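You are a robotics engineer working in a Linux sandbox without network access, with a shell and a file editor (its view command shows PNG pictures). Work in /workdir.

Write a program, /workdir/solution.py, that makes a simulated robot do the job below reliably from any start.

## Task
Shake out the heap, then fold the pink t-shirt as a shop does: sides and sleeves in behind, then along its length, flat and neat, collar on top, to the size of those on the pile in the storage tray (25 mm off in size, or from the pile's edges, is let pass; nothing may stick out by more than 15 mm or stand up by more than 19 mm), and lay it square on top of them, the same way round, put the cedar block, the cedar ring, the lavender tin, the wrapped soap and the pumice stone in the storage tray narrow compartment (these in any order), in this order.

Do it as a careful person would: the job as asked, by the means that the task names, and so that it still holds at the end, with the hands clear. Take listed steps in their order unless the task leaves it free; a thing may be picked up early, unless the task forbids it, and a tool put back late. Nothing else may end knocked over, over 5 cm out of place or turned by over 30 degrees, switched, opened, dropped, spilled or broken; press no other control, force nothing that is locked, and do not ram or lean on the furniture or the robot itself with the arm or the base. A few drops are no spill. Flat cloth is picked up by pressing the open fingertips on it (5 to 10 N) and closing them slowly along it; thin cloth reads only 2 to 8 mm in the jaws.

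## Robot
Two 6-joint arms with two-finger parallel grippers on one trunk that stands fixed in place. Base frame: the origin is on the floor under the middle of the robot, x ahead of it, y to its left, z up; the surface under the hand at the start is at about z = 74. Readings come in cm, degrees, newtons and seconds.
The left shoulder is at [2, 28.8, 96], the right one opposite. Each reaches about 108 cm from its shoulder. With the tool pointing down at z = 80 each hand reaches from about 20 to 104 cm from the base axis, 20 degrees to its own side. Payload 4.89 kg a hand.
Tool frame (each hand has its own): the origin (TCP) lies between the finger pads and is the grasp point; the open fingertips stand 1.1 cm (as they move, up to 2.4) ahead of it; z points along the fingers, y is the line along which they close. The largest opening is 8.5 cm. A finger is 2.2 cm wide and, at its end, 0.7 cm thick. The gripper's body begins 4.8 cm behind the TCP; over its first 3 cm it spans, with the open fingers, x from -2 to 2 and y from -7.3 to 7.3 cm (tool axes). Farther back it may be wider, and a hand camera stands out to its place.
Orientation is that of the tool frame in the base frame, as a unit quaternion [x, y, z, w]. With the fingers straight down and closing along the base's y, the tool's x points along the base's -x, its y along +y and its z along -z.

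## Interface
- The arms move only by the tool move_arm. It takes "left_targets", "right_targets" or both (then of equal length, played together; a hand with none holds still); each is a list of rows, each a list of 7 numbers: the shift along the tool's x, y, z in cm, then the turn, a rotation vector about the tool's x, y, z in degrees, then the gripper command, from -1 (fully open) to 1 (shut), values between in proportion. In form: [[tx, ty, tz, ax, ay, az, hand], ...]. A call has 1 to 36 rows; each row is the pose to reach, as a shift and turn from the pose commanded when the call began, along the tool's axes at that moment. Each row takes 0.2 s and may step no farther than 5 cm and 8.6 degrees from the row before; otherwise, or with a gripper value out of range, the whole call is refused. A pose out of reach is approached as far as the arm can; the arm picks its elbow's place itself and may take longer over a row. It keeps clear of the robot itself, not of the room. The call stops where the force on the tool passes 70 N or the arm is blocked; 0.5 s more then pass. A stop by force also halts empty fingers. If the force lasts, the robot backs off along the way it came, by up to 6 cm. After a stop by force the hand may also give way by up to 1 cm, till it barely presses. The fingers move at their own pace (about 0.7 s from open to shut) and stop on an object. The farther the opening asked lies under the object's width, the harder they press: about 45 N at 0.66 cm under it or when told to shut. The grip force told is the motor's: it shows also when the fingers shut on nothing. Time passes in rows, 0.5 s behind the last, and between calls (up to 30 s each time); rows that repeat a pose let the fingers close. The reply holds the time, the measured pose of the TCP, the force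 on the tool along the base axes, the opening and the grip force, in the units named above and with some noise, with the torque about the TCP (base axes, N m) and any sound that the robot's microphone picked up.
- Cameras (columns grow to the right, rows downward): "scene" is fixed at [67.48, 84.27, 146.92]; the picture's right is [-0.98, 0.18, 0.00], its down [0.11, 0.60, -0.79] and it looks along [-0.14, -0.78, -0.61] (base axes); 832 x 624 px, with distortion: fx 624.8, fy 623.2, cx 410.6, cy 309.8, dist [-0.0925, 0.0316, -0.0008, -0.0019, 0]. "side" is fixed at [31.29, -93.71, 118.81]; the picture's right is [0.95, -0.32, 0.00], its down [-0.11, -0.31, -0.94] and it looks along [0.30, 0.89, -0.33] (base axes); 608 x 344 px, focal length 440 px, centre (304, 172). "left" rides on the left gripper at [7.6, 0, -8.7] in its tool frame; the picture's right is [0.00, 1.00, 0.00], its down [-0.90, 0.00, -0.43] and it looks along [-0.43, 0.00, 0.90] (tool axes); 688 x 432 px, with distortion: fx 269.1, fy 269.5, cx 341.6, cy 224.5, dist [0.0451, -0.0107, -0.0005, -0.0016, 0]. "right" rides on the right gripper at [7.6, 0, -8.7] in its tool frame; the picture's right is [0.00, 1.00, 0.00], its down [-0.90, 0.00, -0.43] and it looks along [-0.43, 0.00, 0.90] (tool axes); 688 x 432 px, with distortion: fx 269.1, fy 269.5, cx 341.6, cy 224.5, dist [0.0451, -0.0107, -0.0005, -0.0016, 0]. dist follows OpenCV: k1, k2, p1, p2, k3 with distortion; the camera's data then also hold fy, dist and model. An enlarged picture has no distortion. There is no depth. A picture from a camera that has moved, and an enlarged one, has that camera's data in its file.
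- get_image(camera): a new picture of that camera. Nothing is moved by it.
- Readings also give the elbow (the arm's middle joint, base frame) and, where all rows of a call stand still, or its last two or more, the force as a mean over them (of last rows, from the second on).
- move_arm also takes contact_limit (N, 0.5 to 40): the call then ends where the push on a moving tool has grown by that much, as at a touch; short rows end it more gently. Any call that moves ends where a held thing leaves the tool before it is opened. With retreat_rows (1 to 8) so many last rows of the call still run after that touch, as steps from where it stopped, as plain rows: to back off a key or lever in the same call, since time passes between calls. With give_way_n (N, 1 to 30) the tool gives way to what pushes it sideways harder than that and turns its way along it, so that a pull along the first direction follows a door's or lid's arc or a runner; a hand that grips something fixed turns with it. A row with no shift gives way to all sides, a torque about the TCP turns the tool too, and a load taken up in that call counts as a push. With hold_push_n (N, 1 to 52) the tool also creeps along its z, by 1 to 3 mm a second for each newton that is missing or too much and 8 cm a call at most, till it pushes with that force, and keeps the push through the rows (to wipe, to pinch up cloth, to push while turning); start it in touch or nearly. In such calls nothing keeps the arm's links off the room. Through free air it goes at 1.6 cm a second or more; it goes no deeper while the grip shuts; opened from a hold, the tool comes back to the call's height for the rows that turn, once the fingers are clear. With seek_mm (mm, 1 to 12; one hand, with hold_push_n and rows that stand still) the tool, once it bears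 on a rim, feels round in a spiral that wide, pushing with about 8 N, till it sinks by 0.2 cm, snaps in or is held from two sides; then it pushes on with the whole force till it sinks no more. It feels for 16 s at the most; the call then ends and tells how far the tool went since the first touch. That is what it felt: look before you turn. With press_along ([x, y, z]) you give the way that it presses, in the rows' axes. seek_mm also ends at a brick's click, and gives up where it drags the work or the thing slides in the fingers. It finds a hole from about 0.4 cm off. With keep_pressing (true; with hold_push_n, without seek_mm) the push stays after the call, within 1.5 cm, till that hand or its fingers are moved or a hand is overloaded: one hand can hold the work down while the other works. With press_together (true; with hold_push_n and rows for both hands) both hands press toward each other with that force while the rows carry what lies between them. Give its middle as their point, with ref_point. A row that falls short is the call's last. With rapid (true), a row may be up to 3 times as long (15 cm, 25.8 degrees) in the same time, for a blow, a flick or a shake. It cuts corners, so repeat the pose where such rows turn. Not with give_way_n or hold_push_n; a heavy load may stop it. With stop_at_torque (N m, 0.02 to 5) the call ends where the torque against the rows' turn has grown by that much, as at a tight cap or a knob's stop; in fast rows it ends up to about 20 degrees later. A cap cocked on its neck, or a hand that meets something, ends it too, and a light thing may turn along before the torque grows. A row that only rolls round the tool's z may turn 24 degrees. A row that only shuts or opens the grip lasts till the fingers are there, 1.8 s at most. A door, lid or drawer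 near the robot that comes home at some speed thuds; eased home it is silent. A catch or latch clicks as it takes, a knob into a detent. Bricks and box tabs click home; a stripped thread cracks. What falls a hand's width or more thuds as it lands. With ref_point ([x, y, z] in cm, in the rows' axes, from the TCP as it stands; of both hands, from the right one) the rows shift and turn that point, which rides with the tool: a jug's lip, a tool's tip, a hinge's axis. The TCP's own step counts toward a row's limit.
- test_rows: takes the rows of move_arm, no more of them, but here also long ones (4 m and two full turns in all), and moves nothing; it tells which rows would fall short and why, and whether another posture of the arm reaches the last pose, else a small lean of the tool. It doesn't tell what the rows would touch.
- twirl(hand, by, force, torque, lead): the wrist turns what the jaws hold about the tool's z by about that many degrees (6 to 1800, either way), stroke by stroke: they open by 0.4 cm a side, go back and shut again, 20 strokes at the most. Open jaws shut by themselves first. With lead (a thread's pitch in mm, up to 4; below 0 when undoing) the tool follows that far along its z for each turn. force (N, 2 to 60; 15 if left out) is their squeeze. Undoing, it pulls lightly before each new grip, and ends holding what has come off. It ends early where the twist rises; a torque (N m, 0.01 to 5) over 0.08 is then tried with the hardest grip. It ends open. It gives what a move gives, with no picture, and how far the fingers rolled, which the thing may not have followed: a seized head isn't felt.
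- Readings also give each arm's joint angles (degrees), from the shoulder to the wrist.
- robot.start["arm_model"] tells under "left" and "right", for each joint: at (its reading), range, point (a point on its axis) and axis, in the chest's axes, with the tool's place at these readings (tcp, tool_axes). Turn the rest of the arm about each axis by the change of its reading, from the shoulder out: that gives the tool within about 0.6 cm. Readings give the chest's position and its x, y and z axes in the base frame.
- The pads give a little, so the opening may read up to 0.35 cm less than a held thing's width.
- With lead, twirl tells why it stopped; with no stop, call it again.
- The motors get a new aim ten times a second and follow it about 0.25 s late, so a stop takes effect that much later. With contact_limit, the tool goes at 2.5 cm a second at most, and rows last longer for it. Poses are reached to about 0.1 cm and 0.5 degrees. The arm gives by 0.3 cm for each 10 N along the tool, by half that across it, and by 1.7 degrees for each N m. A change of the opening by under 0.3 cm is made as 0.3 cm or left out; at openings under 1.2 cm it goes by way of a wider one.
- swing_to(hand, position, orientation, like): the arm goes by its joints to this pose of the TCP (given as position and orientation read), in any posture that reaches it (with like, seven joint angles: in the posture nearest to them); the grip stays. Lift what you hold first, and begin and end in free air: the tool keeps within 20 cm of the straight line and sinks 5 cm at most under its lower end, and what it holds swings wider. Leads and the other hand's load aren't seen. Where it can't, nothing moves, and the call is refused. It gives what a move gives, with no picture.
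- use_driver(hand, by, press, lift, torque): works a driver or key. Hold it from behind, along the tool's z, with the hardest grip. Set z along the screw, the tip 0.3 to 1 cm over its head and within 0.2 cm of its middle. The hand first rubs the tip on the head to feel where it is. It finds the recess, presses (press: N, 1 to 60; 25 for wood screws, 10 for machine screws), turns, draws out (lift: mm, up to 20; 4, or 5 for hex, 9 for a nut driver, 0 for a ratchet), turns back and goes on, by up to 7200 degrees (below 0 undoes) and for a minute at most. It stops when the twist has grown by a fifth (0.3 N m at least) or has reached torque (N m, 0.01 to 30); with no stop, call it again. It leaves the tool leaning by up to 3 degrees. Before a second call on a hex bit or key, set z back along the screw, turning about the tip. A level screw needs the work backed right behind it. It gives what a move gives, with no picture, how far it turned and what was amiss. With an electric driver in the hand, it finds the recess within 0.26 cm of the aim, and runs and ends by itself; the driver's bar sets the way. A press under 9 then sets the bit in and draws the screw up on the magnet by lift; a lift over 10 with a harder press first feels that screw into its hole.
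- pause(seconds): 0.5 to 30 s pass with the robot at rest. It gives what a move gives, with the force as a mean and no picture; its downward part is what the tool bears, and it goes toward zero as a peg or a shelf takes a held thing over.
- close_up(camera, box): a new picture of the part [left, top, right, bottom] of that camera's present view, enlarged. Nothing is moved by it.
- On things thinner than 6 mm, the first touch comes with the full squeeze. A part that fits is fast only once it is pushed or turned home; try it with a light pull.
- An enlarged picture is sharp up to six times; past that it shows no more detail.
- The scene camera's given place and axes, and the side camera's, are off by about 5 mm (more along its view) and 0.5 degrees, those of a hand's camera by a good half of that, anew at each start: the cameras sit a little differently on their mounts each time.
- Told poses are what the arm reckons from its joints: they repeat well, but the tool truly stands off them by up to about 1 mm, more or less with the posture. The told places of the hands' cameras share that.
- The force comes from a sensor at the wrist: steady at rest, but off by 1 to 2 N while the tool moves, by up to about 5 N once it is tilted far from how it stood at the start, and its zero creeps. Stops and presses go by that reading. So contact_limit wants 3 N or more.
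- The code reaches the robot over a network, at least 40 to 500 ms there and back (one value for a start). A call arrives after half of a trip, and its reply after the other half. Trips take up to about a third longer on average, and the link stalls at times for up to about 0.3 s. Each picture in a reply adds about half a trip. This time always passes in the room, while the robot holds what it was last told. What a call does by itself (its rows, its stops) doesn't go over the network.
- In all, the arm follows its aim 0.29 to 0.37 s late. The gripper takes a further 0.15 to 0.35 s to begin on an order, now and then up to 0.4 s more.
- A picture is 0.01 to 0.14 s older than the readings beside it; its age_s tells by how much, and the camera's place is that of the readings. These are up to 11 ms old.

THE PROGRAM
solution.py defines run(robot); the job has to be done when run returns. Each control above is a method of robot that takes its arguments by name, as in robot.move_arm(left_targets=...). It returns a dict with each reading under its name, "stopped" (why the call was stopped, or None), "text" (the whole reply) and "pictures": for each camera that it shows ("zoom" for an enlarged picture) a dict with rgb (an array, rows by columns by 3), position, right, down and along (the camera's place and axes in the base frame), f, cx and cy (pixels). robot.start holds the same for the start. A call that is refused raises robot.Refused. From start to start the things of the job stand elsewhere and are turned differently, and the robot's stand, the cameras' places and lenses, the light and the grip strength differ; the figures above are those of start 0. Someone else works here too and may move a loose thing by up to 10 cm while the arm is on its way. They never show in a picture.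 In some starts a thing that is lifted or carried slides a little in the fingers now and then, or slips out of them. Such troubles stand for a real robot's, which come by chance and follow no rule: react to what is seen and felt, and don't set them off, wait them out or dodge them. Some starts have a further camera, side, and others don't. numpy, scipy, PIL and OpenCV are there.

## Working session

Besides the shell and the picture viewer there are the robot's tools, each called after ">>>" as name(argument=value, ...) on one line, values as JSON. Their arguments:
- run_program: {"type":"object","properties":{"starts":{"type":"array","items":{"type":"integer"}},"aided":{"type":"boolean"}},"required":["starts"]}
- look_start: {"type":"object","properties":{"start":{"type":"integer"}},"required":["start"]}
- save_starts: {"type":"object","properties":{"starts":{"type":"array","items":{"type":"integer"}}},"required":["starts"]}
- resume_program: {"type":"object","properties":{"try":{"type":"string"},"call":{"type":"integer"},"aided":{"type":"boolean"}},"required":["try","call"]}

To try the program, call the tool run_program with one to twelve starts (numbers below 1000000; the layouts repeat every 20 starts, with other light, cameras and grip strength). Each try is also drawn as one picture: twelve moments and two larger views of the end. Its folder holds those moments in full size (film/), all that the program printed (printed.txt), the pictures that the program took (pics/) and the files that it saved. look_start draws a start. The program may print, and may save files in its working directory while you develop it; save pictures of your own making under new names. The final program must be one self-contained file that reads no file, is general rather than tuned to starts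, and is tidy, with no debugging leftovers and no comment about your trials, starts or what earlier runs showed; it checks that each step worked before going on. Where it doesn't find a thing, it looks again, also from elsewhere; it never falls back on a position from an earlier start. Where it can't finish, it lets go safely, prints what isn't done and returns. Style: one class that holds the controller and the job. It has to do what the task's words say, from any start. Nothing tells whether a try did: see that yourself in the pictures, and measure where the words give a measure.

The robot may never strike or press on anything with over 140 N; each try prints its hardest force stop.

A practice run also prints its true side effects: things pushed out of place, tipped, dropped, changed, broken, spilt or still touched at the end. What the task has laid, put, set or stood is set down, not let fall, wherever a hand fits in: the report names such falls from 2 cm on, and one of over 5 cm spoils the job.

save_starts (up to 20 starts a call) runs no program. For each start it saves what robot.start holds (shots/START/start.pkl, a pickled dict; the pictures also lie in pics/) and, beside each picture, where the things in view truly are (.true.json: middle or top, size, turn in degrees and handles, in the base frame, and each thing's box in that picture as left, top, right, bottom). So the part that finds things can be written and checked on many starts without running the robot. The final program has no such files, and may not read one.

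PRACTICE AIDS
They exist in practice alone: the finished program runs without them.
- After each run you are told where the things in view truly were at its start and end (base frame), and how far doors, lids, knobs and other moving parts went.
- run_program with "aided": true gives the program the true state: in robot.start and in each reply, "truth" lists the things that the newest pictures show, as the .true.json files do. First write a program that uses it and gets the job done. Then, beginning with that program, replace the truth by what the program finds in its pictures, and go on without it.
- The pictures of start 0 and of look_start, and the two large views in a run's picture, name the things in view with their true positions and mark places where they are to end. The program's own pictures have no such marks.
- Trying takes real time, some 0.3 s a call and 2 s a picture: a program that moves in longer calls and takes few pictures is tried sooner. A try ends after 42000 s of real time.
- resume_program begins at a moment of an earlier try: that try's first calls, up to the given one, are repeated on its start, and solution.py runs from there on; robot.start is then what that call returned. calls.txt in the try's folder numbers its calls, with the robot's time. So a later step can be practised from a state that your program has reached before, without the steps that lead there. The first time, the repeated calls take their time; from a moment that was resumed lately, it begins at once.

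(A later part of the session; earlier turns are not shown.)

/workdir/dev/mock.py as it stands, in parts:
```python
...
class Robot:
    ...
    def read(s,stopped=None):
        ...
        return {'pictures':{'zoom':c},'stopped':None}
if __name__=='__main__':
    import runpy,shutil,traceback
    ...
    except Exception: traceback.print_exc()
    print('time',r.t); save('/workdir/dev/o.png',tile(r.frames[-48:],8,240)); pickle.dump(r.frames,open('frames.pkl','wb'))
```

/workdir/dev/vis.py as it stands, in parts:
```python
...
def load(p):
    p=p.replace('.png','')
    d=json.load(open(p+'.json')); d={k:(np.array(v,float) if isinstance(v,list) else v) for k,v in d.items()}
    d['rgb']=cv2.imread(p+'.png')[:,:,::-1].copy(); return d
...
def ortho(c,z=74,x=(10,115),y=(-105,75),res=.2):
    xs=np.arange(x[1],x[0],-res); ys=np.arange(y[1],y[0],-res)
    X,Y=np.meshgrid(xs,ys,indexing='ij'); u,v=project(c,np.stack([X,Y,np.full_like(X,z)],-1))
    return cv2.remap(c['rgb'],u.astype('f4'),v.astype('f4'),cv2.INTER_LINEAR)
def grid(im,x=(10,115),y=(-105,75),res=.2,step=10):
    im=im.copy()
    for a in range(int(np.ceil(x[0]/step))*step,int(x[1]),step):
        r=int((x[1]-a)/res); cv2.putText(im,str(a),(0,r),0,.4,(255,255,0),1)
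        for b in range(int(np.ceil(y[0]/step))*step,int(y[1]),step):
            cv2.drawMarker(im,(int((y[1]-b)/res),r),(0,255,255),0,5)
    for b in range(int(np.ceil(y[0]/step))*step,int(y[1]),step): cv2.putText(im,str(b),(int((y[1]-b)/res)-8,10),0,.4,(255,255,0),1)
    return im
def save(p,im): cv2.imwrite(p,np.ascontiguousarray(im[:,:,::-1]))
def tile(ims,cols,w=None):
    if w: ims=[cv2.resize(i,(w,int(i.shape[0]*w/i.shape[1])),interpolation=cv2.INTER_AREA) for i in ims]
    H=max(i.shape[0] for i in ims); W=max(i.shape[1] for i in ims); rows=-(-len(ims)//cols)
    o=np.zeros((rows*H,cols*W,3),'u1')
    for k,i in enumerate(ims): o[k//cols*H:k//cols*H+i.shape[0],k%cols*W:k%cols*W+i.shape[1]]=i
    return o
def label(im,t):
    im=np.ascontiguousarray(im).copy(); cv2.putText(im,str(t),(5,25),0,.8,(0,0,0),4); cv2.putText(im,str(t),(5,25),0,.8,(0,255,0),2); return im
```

View /workdir/runs/009_start0/film.png

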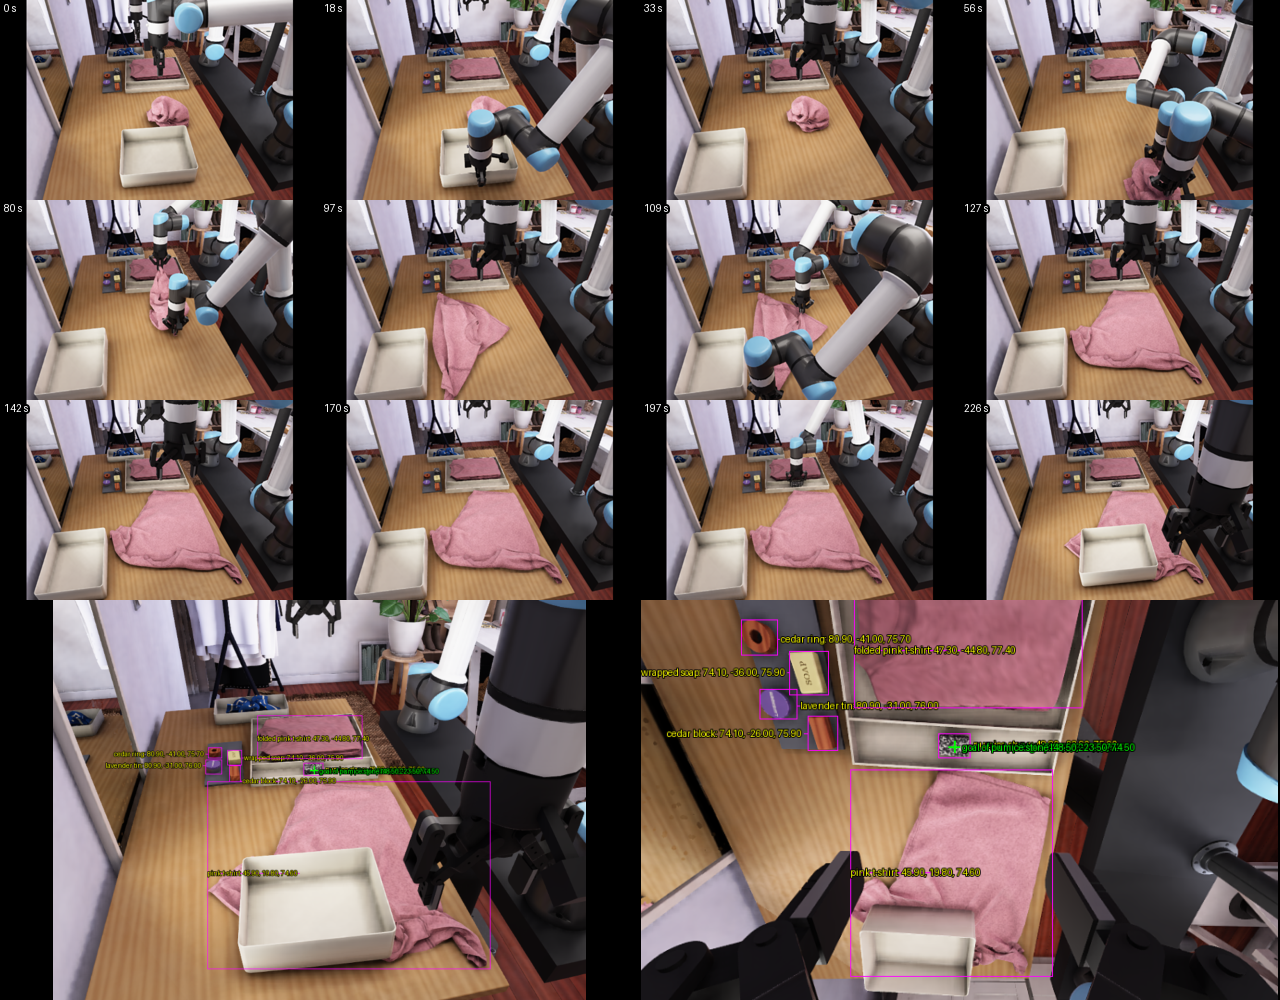

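```bash
cd /workdir; cat dev/r7.py; cat dev/vis.py; ls runs/009_start0/pics | grep png | tr '\n' ' '; sed -n 1,200p runs/009_start0/log.txt | grep -n -A400 'grab_heap' | cut -c1-230 | head -90
```

```text
import sys,re,glob; sys.path.insert(0,'/workdir/dev')
from vis import *
def pics(d): return [p for p in sorted(glob.glob(d+'/pics/*.png')) if '/000_' not in p]
def spots(d):
    L=open(d+'/log.txt').read().split('\n'); n=-1; P=[p for p in pics(d) if 'left' in p or 'right' in p]
    for k,l in enumerate(L):
        if l.startswith('   photo'): n+=1
        m=re.match(r'> spot_thing \((.*) pic \[(.*) (.*)\] (\S+) (\S+)\)',l)
        if m and n<len(P): yield P[n],m[1],np.array([float(m[2]),float(m[3])]),float(m[4]),float(m[5]),L[k+1] if L[k+1].startswith('< spot') else None
import json, numpy as np, cv2
def load(p):
    p=p.replace('.png','')
    d=json.load(open(p+'.json')); d={k:(np.array(v,float) if isinstance(v,list) else v) for k,v in d.items()}
    d['rgb']=cv2.imread(p+'.png')[:,:,::-1].copy(); return d
def project(c,P):
    D=np.asarray(P,float)-c['position']; z=D@c['along']; zz=np.where(z>1e-3,z,1e-3); x=D@c['right']/zz; y=D@c['down']/zz
    ok=(z>1)&(x*x+y*y<2.6)
    if 'dist' in c and c['dist'] is not None:
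        k1,k2,p1,p2,k3=c['dist']; r=x*x+y*y; s=1+r*(k1+r*(k2+r*k3))
        x,y=x*s+2*p1*x*y+p2*(r+2*x*x),y*s+p1*(r+2*y*y)+2*p2*x*y
    u=c['cx']+c['f']*x; v=c['cy']+c.get('fy',c['f'])*y
    return np.where(ok,u,-1e4),np.where(ok,v,-1e4)
def ortho(c,z=74,x=(10,115),y=(-105,75),res=.2):
    xs=np.arange(x[1],x[0],-res); ys=np.arange(y[1],y[0],-res)
    X,Y=np.meshgrid(xs,ys,indexing='ij'); u,v=project(c,np.stack([X,Y,np.full_like(X,z)],-1))
    return cv2.remap(c['rgb'],u.astype('f4'),v.astype('f4'),cv2.INTER_LINEAR)
def grid(im,x=(10,115),y=(-105,75),res=.2,step=10):
    im=im.copy()
    for a in range(int(np.ceil(x[0]/step))*step,int(x[1]),step):
        r=int((x[1]-a)/res); cv2.putText(im,str(a),(0,r),0,.4,(255,255,0),1)
        for b in range(int(np.ceil(y[0]/step))*step,int(y[1]),step):
            cv2.drawMarker(im,(int((y[1]-b)/res),r),(0,255,255),0,5)
    for b in range(int(np.ceil(y[0]/step))*step,int(y[1]),step): cv2.putText(im,str(b),(int((y[1]-b)/res)-8,10),0,.4,(255,255,0),1)
    return im
def save(p,im): cv2.imwrite(p,np.ascontiguousarray(im[:,:,::-1]))
def tile(ims,cols,w=None):
    if w: ims=[cv2.resize(i,(w,int(i.shape[0]*w/i.shape[1])),interpolation=cv2.INTER_AREA) for i in ims]
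    H=max(i.shape[0] for i in ims); W=max(i.shape[1] for i in ims); rows=-(-len(ims)//cols)
    o=np.zeros((rows*H,cols*W,3),'u1')
    for k,i in enumerate(ims): o[k//cols*H:k//cols*H+i.shape[0],k%cols*W:k%cols*W+i.shape[1]]=i
    return o
def label(im,t):
    im=np.ascontiguousarray(im).copy(); cv2.putText(im,str(t),(5,25),0,.8,(0,0,0),4); cv2.putText(im,str(t),(5,25),0,.8,(0,255,0),2); return im
000_left.png 000_right.png 000_scene.png 000_side.png 002_left.png 003_right.png 006_left.png 007_right.png 009_right.png 012_left.png 014_left.png 023_left.png 026_left.png 027_right.png 028_scene.png 030_left.png 032_left.png 038_right.png 046_left.png 057_left.png 058_right.png 060_scene.png 071_left.png 072_right.png 073_scene.png 075_left.png 077_left.png 084_left.png 085_right.png 086_scene.png 088_left.png 090_left.png 096_left.png 097_right.png 098_scene.png 100_left.png 102_left.png 108_right.png 109_zoom.png 111_right.png 112_zoom.png 113_scene.png 114_side.png 116_right.png 118_right.png 128_right.png 131_left.png 140_left.png 44:> grab_heap ([47.7 7.3]) 
45-   138s c35.1 #24 n6   | l [43.2 4.6 109.5 -89.9 -0.0 9.7] e0.2 F[-0.5 0.0 -1.1] w8.52 g0 | r [48.0 -26.7 115.9 90.2 -0.0 0.2] e0.1 F[0.3 -0.9 -0.1] w8.52 g0 
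46-   photo #25 left
47-   143s c36.7 #26 n3   | l [52.2 4.6 109.7 -89.9 -0.0 9.7] e0.0 F[0.5 0.0 -0.5] w8.52 g0 | r [48.1 -26.7 116.0 89.6 0.1 0.1] e0.1 F[-0.7 -1.2 0.8] w8.52 g0 
48-   photo #27 left
49-> heap_top ((pic pic) [47.7 7.3]) 
50-< heap_top ([50.4 8.8] 87.5) 
51-   403s c44.2 #28 n7   | l [50.4 8.6 83.0 -89.9 0.2 -0.3] e0.1 F[0.0 0.1 0.0] w0.33 g10 
52-        T ([38.3 7.0 74.3] [48.7 9.6 74.2] [39.8 -4.9 75.2] [40.8 13.7 74.1] [58.6 4.6 74.4]) {'centre': [47.7, 7.7, 78.1], 'top_z': 86.0, 'lies_open': 0.12}
53:< grab_heap left 
54-> take_lowest (left) {shake:True}
55-   555s c49.4 #29 n20   | l [47.7 14.3 154.0 -90.0 31.3 -10.4] e0.2 F[-0.3 -1.0 -0.8] w0.33 g11 | r [48.0 -26.7 116.0 90.1 -0.0 0.2] e0.0 F[0.3 -0.6 0.4] w8.52 g0 
56-        T ([45.4 7.5 118.1] [50.8 8.6 120.9] [55.4 15.2 116.1] [40.7 14.2 111.7] [55.7 20.5 120.2]) {'centre': [48.0, 14.4, 131.9], 'top_z': 155.5, 'lies_open': 0.09}
57-   659s c53.4 #30 n16   | l [47.4 58.5 90.1 -90.2 -0.2 0.1] e0.2 F[0.4 -0.3 -0.7] w0.33 g10 | r [47.4 15.9 110.7 90.1 0.1 -0.1] e0.2 F[0.6 -0.6 0.3] w8.52 g0 
58-        T ([44.4 36.7 74.2] [50.4 39.6 74.2] [54.8 42.9 74.1] [39.3 39.4 74.1] [53.8 51.1 74.1]) {'centre': [46.5, 50.0, 78.2], 'top_z': 91.8, 'lies_open': 0.13}
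59-        T ([44.4 36.7 74.2] [50.4 39.6 74.2] [54.8 42.9 74.1] [39.3 39.4 74.1] [53.8 51.1 74.1]) {'centre': [46.5, 50.0, 78.2], 'top_z': 91.8, 'lies_open': 0.13}
60-   photo #31 right
61-> pinch ({right:([41.4 39.0] 63.3)} 6.0) 
62-   752s c56.2 #32 n9   | r [41.4 38.9 74.5 63.5 -0.2 -0.1] e0.1 F[-0.4 -0.6 1.6] w6.04 g0 
63-        T ([44.4 36.7 74.1] [50.5 39.6 74.1] [54.8 42.9 74.1] [39.3 39.4 74.1] [53.8 51.1 74.1]) {'centre': [46.5, 50.0, 78.2], 'top_z': 91.8, 'lies_open': 0.13}
64-   1139s c64.5 #33 n5 {hold_push_n:7}  | r [41.4 39.0 74.2 63.1 0.2 -0.1] e0.3 F[-0.1 -1.4 8.1] w0.81 g13 
65-        T ([43.2 37.3 74.1] [50.4 39.6 74.2] [54.8 42.9 74.1] [40.7 38.9 74.0] [53.8 51.1 74.1]) {'centre': [46.5, 49.9, 78.1], 'top_z': 91.8, 'lies_open': 0.12}
66-< take_lowest right 
67-> take_lowest (right) {shake:False}
68-   1372s c69.2 #34 n19   | l [48.0 63.3 116.1 -89.8 0.0 -0.2] e0.1 F[-0.5 0.6 -0.5] w8.52 g0 | r [47.9 26.1 153.6 89.9 40.9 47.3] e0.6 F[0.4 -0.7 -3.2] w0.75 g12 
69-        T ([49.4 25.6 152.3] [51.8 19.6 113.7] [48.3 30.6 92.9] [48.3 26.3 152.5] [48.2 28.0 121.7]) {'centre': [46.7, 28.3, 128.5], 'top_z': 156.4, 'lies_open': 0.07}
70-   1546s c73.0 #35 n15   | l [47.4 24.7 110.7 -90.3 -0.1 0.1] e0.2 F[0.2 -0.1 -0.4] w8.52 g0 | r [47.8 -17.3 89.8 90.2 0.4 0.4] e0.6 F[0.2 -1.1 0.6] w0.72 g12 
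71-        T ([48.9 -18.2 88.1] [56.5 -0.5 74.2] [47.4 19.2 74.1] [47.7 -17.6 88.5] [45.2 3.0 77.0]) {'centre': [46.5, -2.1, 78.9], 'top_z': 93.6, 'lies_open': 0.18}
72-        T ([48.9 -18.2 88.1] [56.5 -0.5 74.2] [47.4 19.2 74.1] [47.7 -17.6 88.5] [45.2 3.0 77.0]) {'centre': [46.5, -2.1, 78.9], 'top_z': 93.6, 'lies_open': 0.18}
73-   photo #36 left
74-> pinch ({left:([46.8 18.2] -94.7)} 6.0) 
75-   1669s c75.6 #37 n8   | l [47.0 18.3 74.4 -94.5 -0.1 0.1] e0.2 F[0.4 -0.8 0.1] w6.01 g0 
76-        T ([48.9 -18.2 88.1] [56.5 -0.5 74.2] [47.4 19.2 74.1] [47.7 -17.6 88.5] [45.2 3.0 77.0]) {'centre': [46.5, -2.1, 78.9], 'top_z': 93.6, 'lies_open': 0.18}
77-   1883s c80.0 #38 n5 {hold_push_n:7}  | l [46.9 18.3 74.1 -94.5 -0.1 0.1] e0.3 F[-0.2 -0.3 2.2] w0.44 g45 
78-        T ([48.9 -18.2 88.1] [56.5 -0.5 74.2] [47.1 18.5 74.1] [47.7 -17.6 88.5] [45.2 3.0 77.1]) {'centre': [46.5, -2.1, 78.9], 'top_z': 93.6, 'lies_open': 0.18}
79-< take_lowest left 
80-> lay_diagonal () 
81-   2028s c83.1 #39 n12   | l [34.4 48.2 125.7 -90.2 -1.1 -0.8] e0.3 F[-0.6 -0.9 -1.6] w0.44 g45 | r [34.6 -11.6 126.0 90.2 0.2 0.0] e0.1 F[0.1 -0.4 -0.9] w0.72 g11 
82-        T ([35.4 -11.5 123.9] [36.7 21.2 97.2] [34.5 48.4 125.6] [34.3 -12.0 124.8] [34.0 18.0 106.9]) {'centre': [34.3, 14.5, 118.4], 'top_z': 129.9, 'lies_open': 0.18}
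83-> stretch (16) 
84-   2118s c85.3 #40 n16 {contact_limit:3.5} stopped in row 8 (right hand): the force on the tool changed by as muc | l [34.4 51.0 125.7 -90.2 -1.0 -0.8] e5.2 F[0.1 -2.5 -1.3] w0.44 g45 | r [34.7 -14.3 126.0 90.2 -0.2 -0.0] e5.3 
85-        T ([35.4 -14.2 123.9] [36.5 17.4 95.6] [34.6 51.2 125.6] [34.4 -14.7 124.8] [34.1 18.0 110.2]) {'centre': [34.7, 13.5, 120.2], 'top_z': 129.9, 'lies_open': 0.17}
86-< stretch 64.3 
87-   2397s c91.9 #41 n29   | l [71.5 50.4 75.5 -89.7 -0.2 -0.0] e0.0 F[0.2 -0.8 -0.1] w0.44 g45 | r [71.4 -14.0 75.6 90.2 -0.2 0.1] e0.2 F[-0.7 0.0 0.0] w0.72 g12 
88-        T ([70.1 -14.2 74.1] [40.2 15.1 74.2] [71.6 50.6 75.5] [70.6 -14.3 74.8] [55.4 17.8 75.6]) {'centre': [65.5, 13.0, 75.7], 'top_z': 79.4, 'lies_open': 0.38}
89-> release ({left:1 right:-1}) 
90-   2472s c94.7 #42 n7   | l [71.4 50.5 92.0 -89.7 -0.2 -0.0] e0.1 F[0.0 0.3 -0.5] w4.04 g0 | r [71.4 -14.0 92.0 90.2 -0.1 0.1] e0.1 F[0.3 -0.7 0.4] w4.04 g0 
91-        T ([69.5 -14.5 74.2] [40.3 14.9 74.2] [71.9 49.5 74.1] [70.1 -14.5 74.6] [55.4 17.4 75.4]) {'centre': [65.7, 12.7, 75.3], 'top_z': 78.9, 'lies_open': 0.42}
92-> view_cloth () 
93-   2478s c96.7 #43 n6   | l [53.4 37.8 116.8 -90.2 0.2 -0.1] e0.2 F[0.0 0.2 -1.1] w8.52 g0 | r [53.5 -0.9 116.8 89.9 0.2 -0.0] e0.2 F[0.7 -0.6 0.4] w8.48 g0 
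94-   photo #44 left
95-   photo #45 right
96-< view_cloth (<(350, 378)> <(350, 378, 2)> {left:pic right:pic}) 
97-> match_flat (<(350, 378)> <(350, 378, 2)>) 
98-< match_flat ([51.4 -10.8 85.1] (13.3 21.8 0.207)) 
99-> match_diagonal (<(350, 378)> <(350, 378, 2)>) 
100-< match_diagonal ([71.8 49.1] [50.0 2.4]) 
101-> lay_flat ([71.8 49.1] [50.0 2.4] 21.0) 
102-> pinch ({left:([71.8 49.1] -115.1) right:([50.0 2.4] 64.9)} 5.0) 
103-   2506s c100.0 #47 n9   | l [71.8 49.0 74.4 -115.2 -0.1 -0.1] e0.1 F[0.0 0.2 -0.5] w5.04 g0 | r [50.0 2.3 74.5 64.9 0.1 -0.1] e0.1 F[0.8 -0.5 1.2] w4.97 g0 
104-   2780s c109.2 #48 n5 {hold_push_n:7}  | l [71.9 49.0 73.9 -115.2 0.1 0.1] e0.5 F[-2.3 -0.2 6.8] w0.48 g45 | r [50.1 2.3 74.1 64.9 0.0 0.0] e0.4 F[1.0 0.9 7.5] w0.33 g44 
105-        T ([68.4 -14.5 74.2] [41.1 13.7 74.2] [72.2 49.6 74.2] [68.9 -14.5 74.7] [55.4 17.5 75.4]) {'centre': [65.6, 12.7, 75.4], 'top_z': 79.0, 'lies_open': 0.41}
106-   2881s c112.8 #49 n14   | l [77.8 48.4 141.6 -90.0 31.3 8.9] e0.5 F[-1.6 -1.0 -1.1] w0.48 g45 | r [78.0 -3.2 141.7 89.7 43.7 14.9] e0.3 F[1.1 -0.7 -1.3] w0.33 g45 
107-        T ([77.0 -11.2 119.1] [77.1 0.8 129.1] [77.7 49.0 141.9] [83.2 18.5 84.7] [81.0 29.0 113.6]) {'centre': [79.1, 21.3, 120.6], 'top_z': 144.6, 'lies_open': 0.14}
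108-> stretch (8) 
109-   2939s c115.2 #50 n8 {contact_limit:3.5}  | l [77.7 52.4 141.6 -90.1 31.4 8.8] e0.1 F[-0.9 -2.4 -0.4] w0.48 g45 | r [77.9 -7.1 141.7 89.7 43.7 14.7] e0.1 F[1.6 1.3 -0.7] w0.33 g45 
110-        T ([74.7 -14.3 118.8] [76.8 0.5 130.2] [77.7 53.0 142.0] [79.6 19.7 86.8] [84.1 32.1 117.1]) {'centre': [77.9, 21.3, 123.0], 'top_z': 144.6, 'lies_open': 0.13}
111-< stretch 58.5 
112-   3122s c121.5 #51 n27   | l [27.8 48.3 75.4 -89.8 -10.1 -14.2] e0.3 F[1.0 -1.6 -0.2] w0.48 g44 | r [28.4 -10.3 75.3 89.8 0.4 0.1] e0.4 F[2.4 0.4 0.8] w0.33 g45 
113-        T ([51.6 -19.0 74.3] [39.4 -2.5 74.5] [27.9 49.0 75.3] [77.2 14.4 77.4] [55.0 31.6 75.4]) {'centre': [47.1, 18.5, 75.1], 'top_z': 78.7, 'lies_open': 0.64}
114-> release ({left:1 right:-1}) 
115-   3156s c124.3 #52 n7   | l [28.7 49.6 92.1 -89.8 -10.5 -14.2] e0.1 F[0.4 -0.8 -1.1] w4.08 g0 | r [28.4 -10.3 92.0 89.8 0.5 -0.0] e0.1 F[0.6 -0.5 -0.3] w4.0 g0 
116-        T ([51.6 -19.0 74.3] [39.4 -2.5 74.5] [26.2 47.6 74.1] [77.2 14.4 77.4] [55.1 31.5 75.4]) {'centre': [47.2, 18.3, 74.8], 'top_z': 78.2, 'lies_open': 0.65}
117-> view_cloth () 
118-   3160s c126.3 #53 n6   | l [53.5 37.8 116.8 -90.2 -0.0 -0.3] e0.0 F[-0.5 0.0 -0.3] w8.52 g0 | r [53.5 -1.0 116.7 90.2 0.0 -0.0] e0.1 F[0.6 -0.8 0.0] w8.48 g0 
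119-   photo #54 left
120-   photo #55 right
121-< view_cloth (<(350, 378)> <(350, 378, 2)> {left:pic right:pic}) 
122-> match_flat (<(350, 378)> <(350, 378, 2)>) 
123-< match_flat ([55.1 37.9 -102.5] (0.6 7.1 3.4)) 
124-> match_diagonal (<(350, 378)> <(350, 378, 2)>) 
125:> grab_heap ([47.7 13.9]) 
126-   3169s c128.9 #57 n5   | l [43.2 11.3 109.7 -90.1 0.1 9.5] e0.0 F[-0.1 0.4 -0.7] w8.52 g0 | r [48.0 -26.7 116.0 90.2 -0.0 0.2] e0.0 F[0.6 -0.9 0.8] w8.48 g0 
127-   photo #58 left
128-   3173s c130.4 #59 n3   | l [52.2 11.3 109.7 -90.1 -0.2 9.4] e0.0 F[0.0 0.0 -1.5] w8.52 g0 | r [48.0 -26.7 116.0 89.7 0.1 -0.1] e0.0 F[1.5 -1.6 0.2] w8.48 g0 
129-   photo #60 left
130-> heap_top ((pic pic) [47.7 13.9]) 
131-< heap_top ([40.7 2.9] 90.0) 
132-   3181s c133.9 #61 n7   | l [40.7 2.9 85.4 -90.0 -0.2 0.3] e0.1 F[-0.4 -0.6 0.2] w0.0 g35 
133:< grab_heap left 
```

```bash
cd /workdir; cat > dev/views.py <<'EOF'
"""python3 dev/views.py RUNDIR [out] : all view_cloth pairs as orthos with truth marks."""
import sys,re,glob; sys.path.insert(0,'/workdir/dev')
from vis import *
def photos(d):
    L=open(d+'/log.txt').read().split('\n')
    P=[p for p in sorted(glob.glob(d+'/pics/*.png')) if '/000_' not in p and ('left' in p or 'right' in p)]
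    n=-1; ctx=''; T=None; out=[]
    for l in L:
        if l.startswith('        T'):
            T=np.array([[float(v) for v in g.split()] for g in re.findall(r'\[([-\d. ]+)\]',l)[:5]])
        if l.startswith('> '): ctx=l.split()[1]
        if l.startswith('   photo'):
            n+=1
            if n<len(P): out.append((ctx,P[n],T,l.split()[1]))
    return out
def pair(a,b,x,y,res,z=74.4):
    A,B=load(a),load(b); ia,ib=ortho(A,z,x,y,res),ortho(B,z,x,y,res)
    mid=(A['position'][1]+B['position'][1])/2
    c=int((y[1]-mid)/res); im=ib.copy(); im[:,:c]=ia[:,:c]; return im
def marks(im,T,x,y,res):
    if T is not None:
        for p,n in zip(T,'HHSSN'):
            q=(int((y[1]-p[1])/res),int((x[1]-p[0])/res)); cv2.circle(im,q,3,(0,0,255),-1); cv2.putText(im,n,(q[0]+3,q[1]),0,.5,(0,0,255),2)
    return im
def views(d,res=.22):
    P=photos(d); ims=[]
    for k in range(len(P)-1):
        if P[k][0]=='view_cloth' and 'left' in P[k][1] and P[k+1][0]=='view_cloth':
            m=(load(P[k][1])['position']+load(P[k+1][1])['position'])/2
            x=(m[0]-36,m[0]+42); y=(m[1]-46,m[1]+46)
            ims.append(label(marks(grid(pair(P[k][1],P[k+1][1],x,y,res),x,y,res),P[k+1][2],x,y,res),'    '+d.split('/')[-1][4:]+P[k][3]))
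    return ims
if __name__=='__main__':
    ims=[]
    for a in sys.argv[1:]:
        d,*sel=a.split(':'); v=views(d)
        ims+= [v[int(i)] for i in sel[0].split(',')] if sel else v
    save('/workdir/dev/o.png',tile(ims,min(4,len(ims))))
EOF
python3 dev/views.py runs/009_start2 runs/009_start0:1,2
```

```text
(no output)
```

View /workdir/dev/o.png

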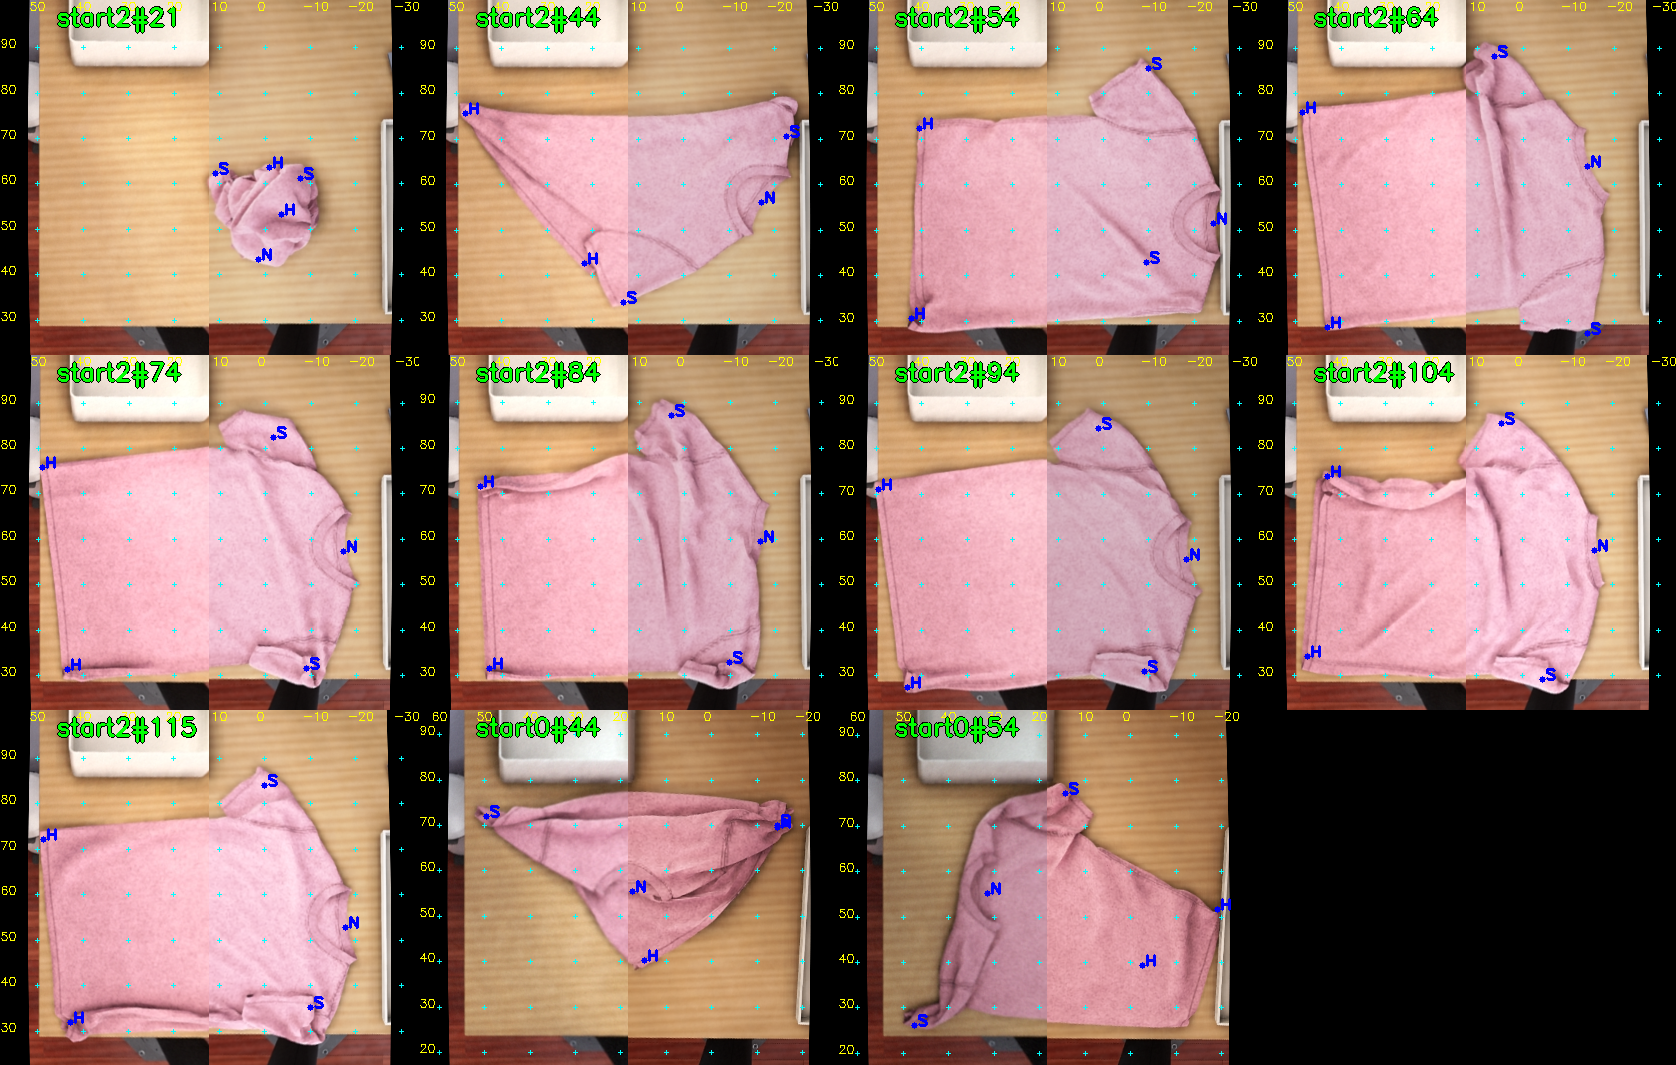

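```bash
cd /workdir; for s in 1 9 15; do echo "== $s"; grep -A16 -m1 '< grab_heap' runs/009_start$s/log.txt | cut -c1-250; done; grep -A8 -m1 'lay_flat (\[71.5' runs/009_start2/log.txt | cut -c1-120;  grep -A18 -m1 'lay_flat (\[71.5' runs/009_start2/log.txt | grep '^   [0-9]' | cut -c1-60; python3 - <<'EOF'
import sys; sys.path.insert(0,'/workdir/dev')
from views import *
ims=[]
for s in (0,1,2,7,9,15):
    P=[p for p in photos(f'runs/009_start{s}') if p[0]=='take_lowest'][:2]
    for ctx,p,T,n in P:
        c=load(p); m=c['position']; x=(m[0]-28,m[0]+28); y=(m[1]-30,m[1]+45) if 'right' in p else (m[1]-45,m[1]+30)
        ims.append(label(marks(grid(ortho(c,74.4,x,y,.2),x,y,.2),T,x,y,.2),f'    s{s}{n}'))
ims+=views('runs/009_start7',.26)[1:3]
save('dev/o.png',tile(ims,4))
EOF
```

```text
== 1
< grab_heap left 
> take_lowest (left) {shake:True}
   567s c52.0 #29 n20   | l [46.0 20.9 154.0 -90.2 29.4 -5.0] e0.3 F[-2.4 1.1 -0.8] w0.27 g11 | r [48.0 -19.7 116.0 89.8 0.4 -0.1] e0.1 F[0.5 -0.4 0.7] w8.52 g0 
        T ([43.5 15.6 117.5] [49.3 15.8 120.2] [53.7 22.4 116.4] [38.4 22.0 112.7] [54.1 27.8 120.6]) {'centre': [46.3, 21.4, 132.1], 'top_z': 155.5, 'lies_open': 0.1}
   677s c56.2 #30 n16   | l [46.1 65.1 89.9 -90.0 0.0 -0.2] e0.2 F[-0.3 0.2 -0.1] w0.27 g11 | r [45.8 22.8 110.9 90.1 -0.0 0.2] e0.2 F[-0.1 -0.4 0.5] w8.52 g0 
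        T ([43.3 43.5 74.2] [49.1 45.5 74.1] [53.9 48.5 74.1] [38.1 46.5 74.1] [53.8 56.9 74.1]) {'centre': [46.2, 56.6, 78.0], 'top_z': 91.6, 'lies_open': 0.14}
        T ([43.3 43.5 74.2] [49.1 45.5 74.1] [53.9 48.5 74.1] [38.1 46.5 74.1] [53.8 56.9 74.1]) {'centre': [46.2, 56.6, 78.0], 'top_z': 91.6, 'lies_open': 0.14}
   photo #31 right
> pinch ({right:([49.2 43.9] 111.1)} 6.0) 
   762s c58.9 #32 n9   | r [49.1 43.9 74.5 111.1 -7.8 19.6] e0.1 F[0.8 0.8 1.1] w5.97 g0 
        T ([43.3 43.5 74.2] [49.1 45.5 74.1] [53.9 48.5 74.1] [38.1 46.5 74.1] [53.8 56.9 74.1]) {'centre': [46.2, 56.6, 78.0], 'top_z': 91.6, 'lies_open': 0.14}
   1067s c67.5 #33 n5 {hold_push_n:7}  | r [49.1 44.1 74.3 111.1 -7.7 20.0] e0.4 F[1.0 2.6 7.2] w0.75 g12 
        T ([43.2 43.5 74.1] [48.6 45.9 74.1] [53.7 48.5 74.1] [38.1 46.5 74.1] [53.8 56.9 74.1]) {'centre': [46.0, 56.5, 77.9], 'top_z': 91.6, 'lies_open': 0.13}
< take_lowest right 
> take_lowest (right) {shake:False}
   1158s c69.7 #34 n19   | l [48.0 70.2 116.0 -90.0 0.1 -0.2] e0.0 F[0.5 -0.7 -0.3] w8.52 g0 | r [49.0 44.1 93.0 111.0 -7.7 19.7] e62.0 F[1.2 0.3 -0.5] w0.75 g12 
        T ([43.3 43.7 74.1] [48.0 44.1 91.3] [52.8 48.2 74.1] [37.8 47.2 74.1] [53.5 56.7 74.2]) {'centre': [46.4, 56.3, 78.2], 'top_z': 96.8, 'lies_open': 0.14}
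== 9
< grab_heap left 
> take_lowest (left) {shake:True}
   540s c54.2 #29 n20   | l [52.4 19.5 154.0 -90.2 33.6 -6.5] e0.2 F[-1.0 0.9 -1.1] w0.41 g9 | r [48.1 -21.6 116.0 90.0 0.2 0.1] e0.1 F[0.3 0.1 0.4] w8.52 g0 
        T ([56.5 24.2 120.3] [50.5 24.5 121.5] [44.0 19.3 117.4] [59.2 16.0 112.5] [43.2 14.2 121.1]) {'centre': [52.4, 18.4, 133.1], 'top_z': 156.0, 'lies_open': 0.09}
   652s c58.5 #30 n16   | l [52.7 63.2 89.8 -90.1 0.4 -0.2] e0.4 F[0.8 0.2 0.2] w0.41 g9 | r [52.6 21.0 110.9 90.0 0.0 0.3] e0.1 F[0.4 0.4 0.2] w8.52 g0 
        T ([55.8 52.6 74.1] [49.6 54.9 74.1] [43.8 45.0 74.1] [60.3 43.9 74.1] [44.9 42.4 75.0]) {'centre': [52.8, 52.8, 78.2], 'top_z': 92.1, 'lies_open': 0.16}
        T ([55.8 52.6 74.1] [49.6 54.9 74.1] [43.8 45.0 74.1] [60.3 43.9 74.1] [44.9 42.4 75.0]) {'centre': [52.8, 52.8, 78.2], 'top_z': 92.1, 'lies_open': 0.16}
   photo #31 right
> pinch ({right:([57.4 36.0] 100.1)} 6.0) 
   745s c61.5 #32 n8   | r [57.4 35.8 74.5 100.0 -1.9 10.3] e0.1 F[0.4 0.8 1.0] w6.0 g0 
        T ([55.8 52.6 74.1] [49.6 54.9 74.1] [43.8 45.0 74.1] [60.3 43.9 74.1] [44.8 42.5 75.0]) {'centre': [52.8, 52.7, 78.1], 'top_z': 92.1, 'lies_open': 0.16}
   1103s c70.1 #33 n5 {hold_push_n:7}  | r [57.4 35.9 74.5 99.9 -2.0 10.5] e0.1 F[-1.1 -0.5 7.2] w0.79 g8 
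        T ([55.8 52.6 74.1] [49.6 54.9 74.1] [43.8 44.9 74.1] [60.1 43.6 74.1] [44.8 42.5 75.0]) {'centre': [52.9, 52.7, 78.0], 'top_z': 92.1, 'lies_open': 0.15}
< take_lowest right 
> take_lowest (right) {shake:False}
   1197s c72.4 #34 n19   | l [48.1 68.4 116.0 -89.6 0.1 0.2] e0.1 F[0.6 -0.5 0.3] w8.52 g0 | r [57.3 35.9 92.2 99.9 -1.9 10.4] e62.2 F[-0.6 0.9 -0.2] w0.72 g6 
        T ([55.0 52.3 74.2] [49.4 55.6 74.1] [43.8 44.9 74.1] [58.1 36.5 85.6] [47.9 39.2 75.7]) {'centre': [53.9, 52.4, 78.2], 'top_z': 94.6, 'lies_open': 0.17}
== 15
< grab_heap left 
> take_lowest (left) {shake:True}
   550s c54.0 #29 n20   | l [53.0 24.1 154.0 -89.8 32.9 -2.9] e0.0 F[0.3 -1.0 0.1] w0.32 g7 | r [48.0 -16.9 116.0 89.8 0.0 0.0] e0.0 F[0.2 -0.2 -0.7] w8.53 g0 
        T ([51.6 18.2 117.2] [56.9 19.2 120.4] [59.4 27.2 115.9] [46.4 21.0 112.1] [58.8 32.4 120.2]) {'centre': [52.9, 24.5, 131.7], 'top_z': 155.4, 'lies_open': 0.09}
   689s c58.9 #30 n15   | l [53.0 68.0 90.0 -90.2 -0.0 -0.2] e0.1 F[0.3 -0.2 -0.2] w0.32 g6 | r [51.8 24.6 111.3 90.2 3.4 3.6] e0.2 F[0.1 0.7 -0.9] w8.53 g0 
        T ([50.2 46.2 74.2] [56.0 49.0 74.2] [59.9 52.7 74.1] [44.9 46.5 74.1] [59.4 61.7 74.2]) {'centre': [52.2, 60.1, 77.8], 'top_z': 91.7, 'lies_open': 0.14}
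   photo #31 right
> pinch ({right:([46.9 46.4] 72.4)} 6.0) 
   823s c63.1 #32 n9   | r [46.7 46.6 74.6 72.2 4.7 15.8] e0.2 F[0.8 0.8 -1.4] w6.05 g0 
        T ([50.2 46.3 74.1] [56.0 49.0 74.2] [59.9 52.7 74.1] [44.9 46.5 74.1] [59.4 61.7 74.2]) {'centre': [52.2, 60.1, 77.8], 'top_z': 91.7, 'lies_open': 0.14}
   1181s c71.4 #33 n5 {hold_push_n:7}  | r [46.9 46.9 74.3 72.4 5.2 16.2] e0.4 F[0.1 2.0 6.9] w0.72 g8 
        T ([50.1 46.8 74.2] [55.9 49.0 74.2] [59.9 52.7 74.1] [46.6 46.5 74.6] [59.4 61.7 74.2]) {'centre': [52.2, 60.1, 77.8], 'top_z': 91.7, 'lies_open': 0.13}
< take_lowest right 
> take_lowest (right) {shake:False}
   1319s c73.9 #34 n19   | l [48.0 73.1 115.9 -89.8 -0.0 0.2] e0.1 F[0.1 -0.2 -0.7] w8.53 g0 | r [46.9 46.8 91.8 72.4 5.2 15.9] e63.4 F[0.1 0.5 -1.8] w0.68 g7 
        T ([50.8 45.9 74.2] [56.8 48.9 74.1] [60.5 52.9 74.1] [46.5 46.4 92.1] [59.3 61.7 74.2]) {'centre': [53.4, 59.3, 78.4], 'top_z': 95.1, 'lies_open': 0.16}
folding the shirt: the arm was stopped (out of reach)
> lay_flat ([71.5 44.0] [84.2 -1.2] 29.7) 
> pinch ({left:([71.5 44.0] -74.3) right:([84.2 -1.2] 105.7)} 5.0) 
   5369s c242.1 #97 n10   | l [71.6 44.0 74.5 -74.2 0.2 -0.1] e0.1 F[0.2 0.4 0.8] w4.99 g0 | r [84.2 -1.1 74.4 106.0 -0.
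        T ([70.9 49.6 74.2] [27.5 43.2 75.3] [31.0 -9.0 74.5] [84.4 1.2 74.1] [55.6 -18.3 74.2]) {'centre': [53.2, 11.2,
   5549s c250.3 #98 n5 {hold_push_n:7}  | l [71.6 44.0 74.2 -74.2 0.0 -0.2] e0.4 F[-1.1 -0.3 6.9] w0.4 g5 | r [84.2 -1.0
        T ([71.0 49.5 74.6] [27.9 43.8 74.6] [32.5 -8.9 74.5] [83.3 1.4 74.5] [57.2 -18.0 74.2]) {'centre': [54.3, 11.6,
   5623s c253.7 #99 n13   | l [82.3 42.2 141.7 -89.8 38.6 6.9] e0.3 F[-0.5 0.0 -1.6] w0.24 g29 | r [78.7 -4.8 141.6 89.6
        T ([83.0 47.7 140.8] [80.6 50.9 97.4] [75.2 4.7 78.8] [78.3 -2.5 142.1] [79.8 -10.8 110.1]) {'centre': [79.8, 15
> stretch (8) 
   5369s c242.1 #97 n10   | l [71.6 44.0 74.5 -74.2 0.2 -0.1
   5549s c250.3 #98 n5 {hold_push_n:7}  | l [71.6 44.0 74.2 
   5623s c253.7 #99 n13   | l [82.3 42.2 141.7 -89.8 38.6 6.
   5664s c256.0 #100 n8 {contact_limit:3.5} stopped in row 8
   5782s c262.1 #101 n27   | l [32.5 42.5 75.5 -89.9 -6.2 -3
   5810s c264.9 #102 n7   | l [33.1 42.8 92.0 -89.9 -6.2 -3.
   5813s c266.8 #103 n6   | l [58.6 31.6 116.7 -89.9 -0.4 0.
```

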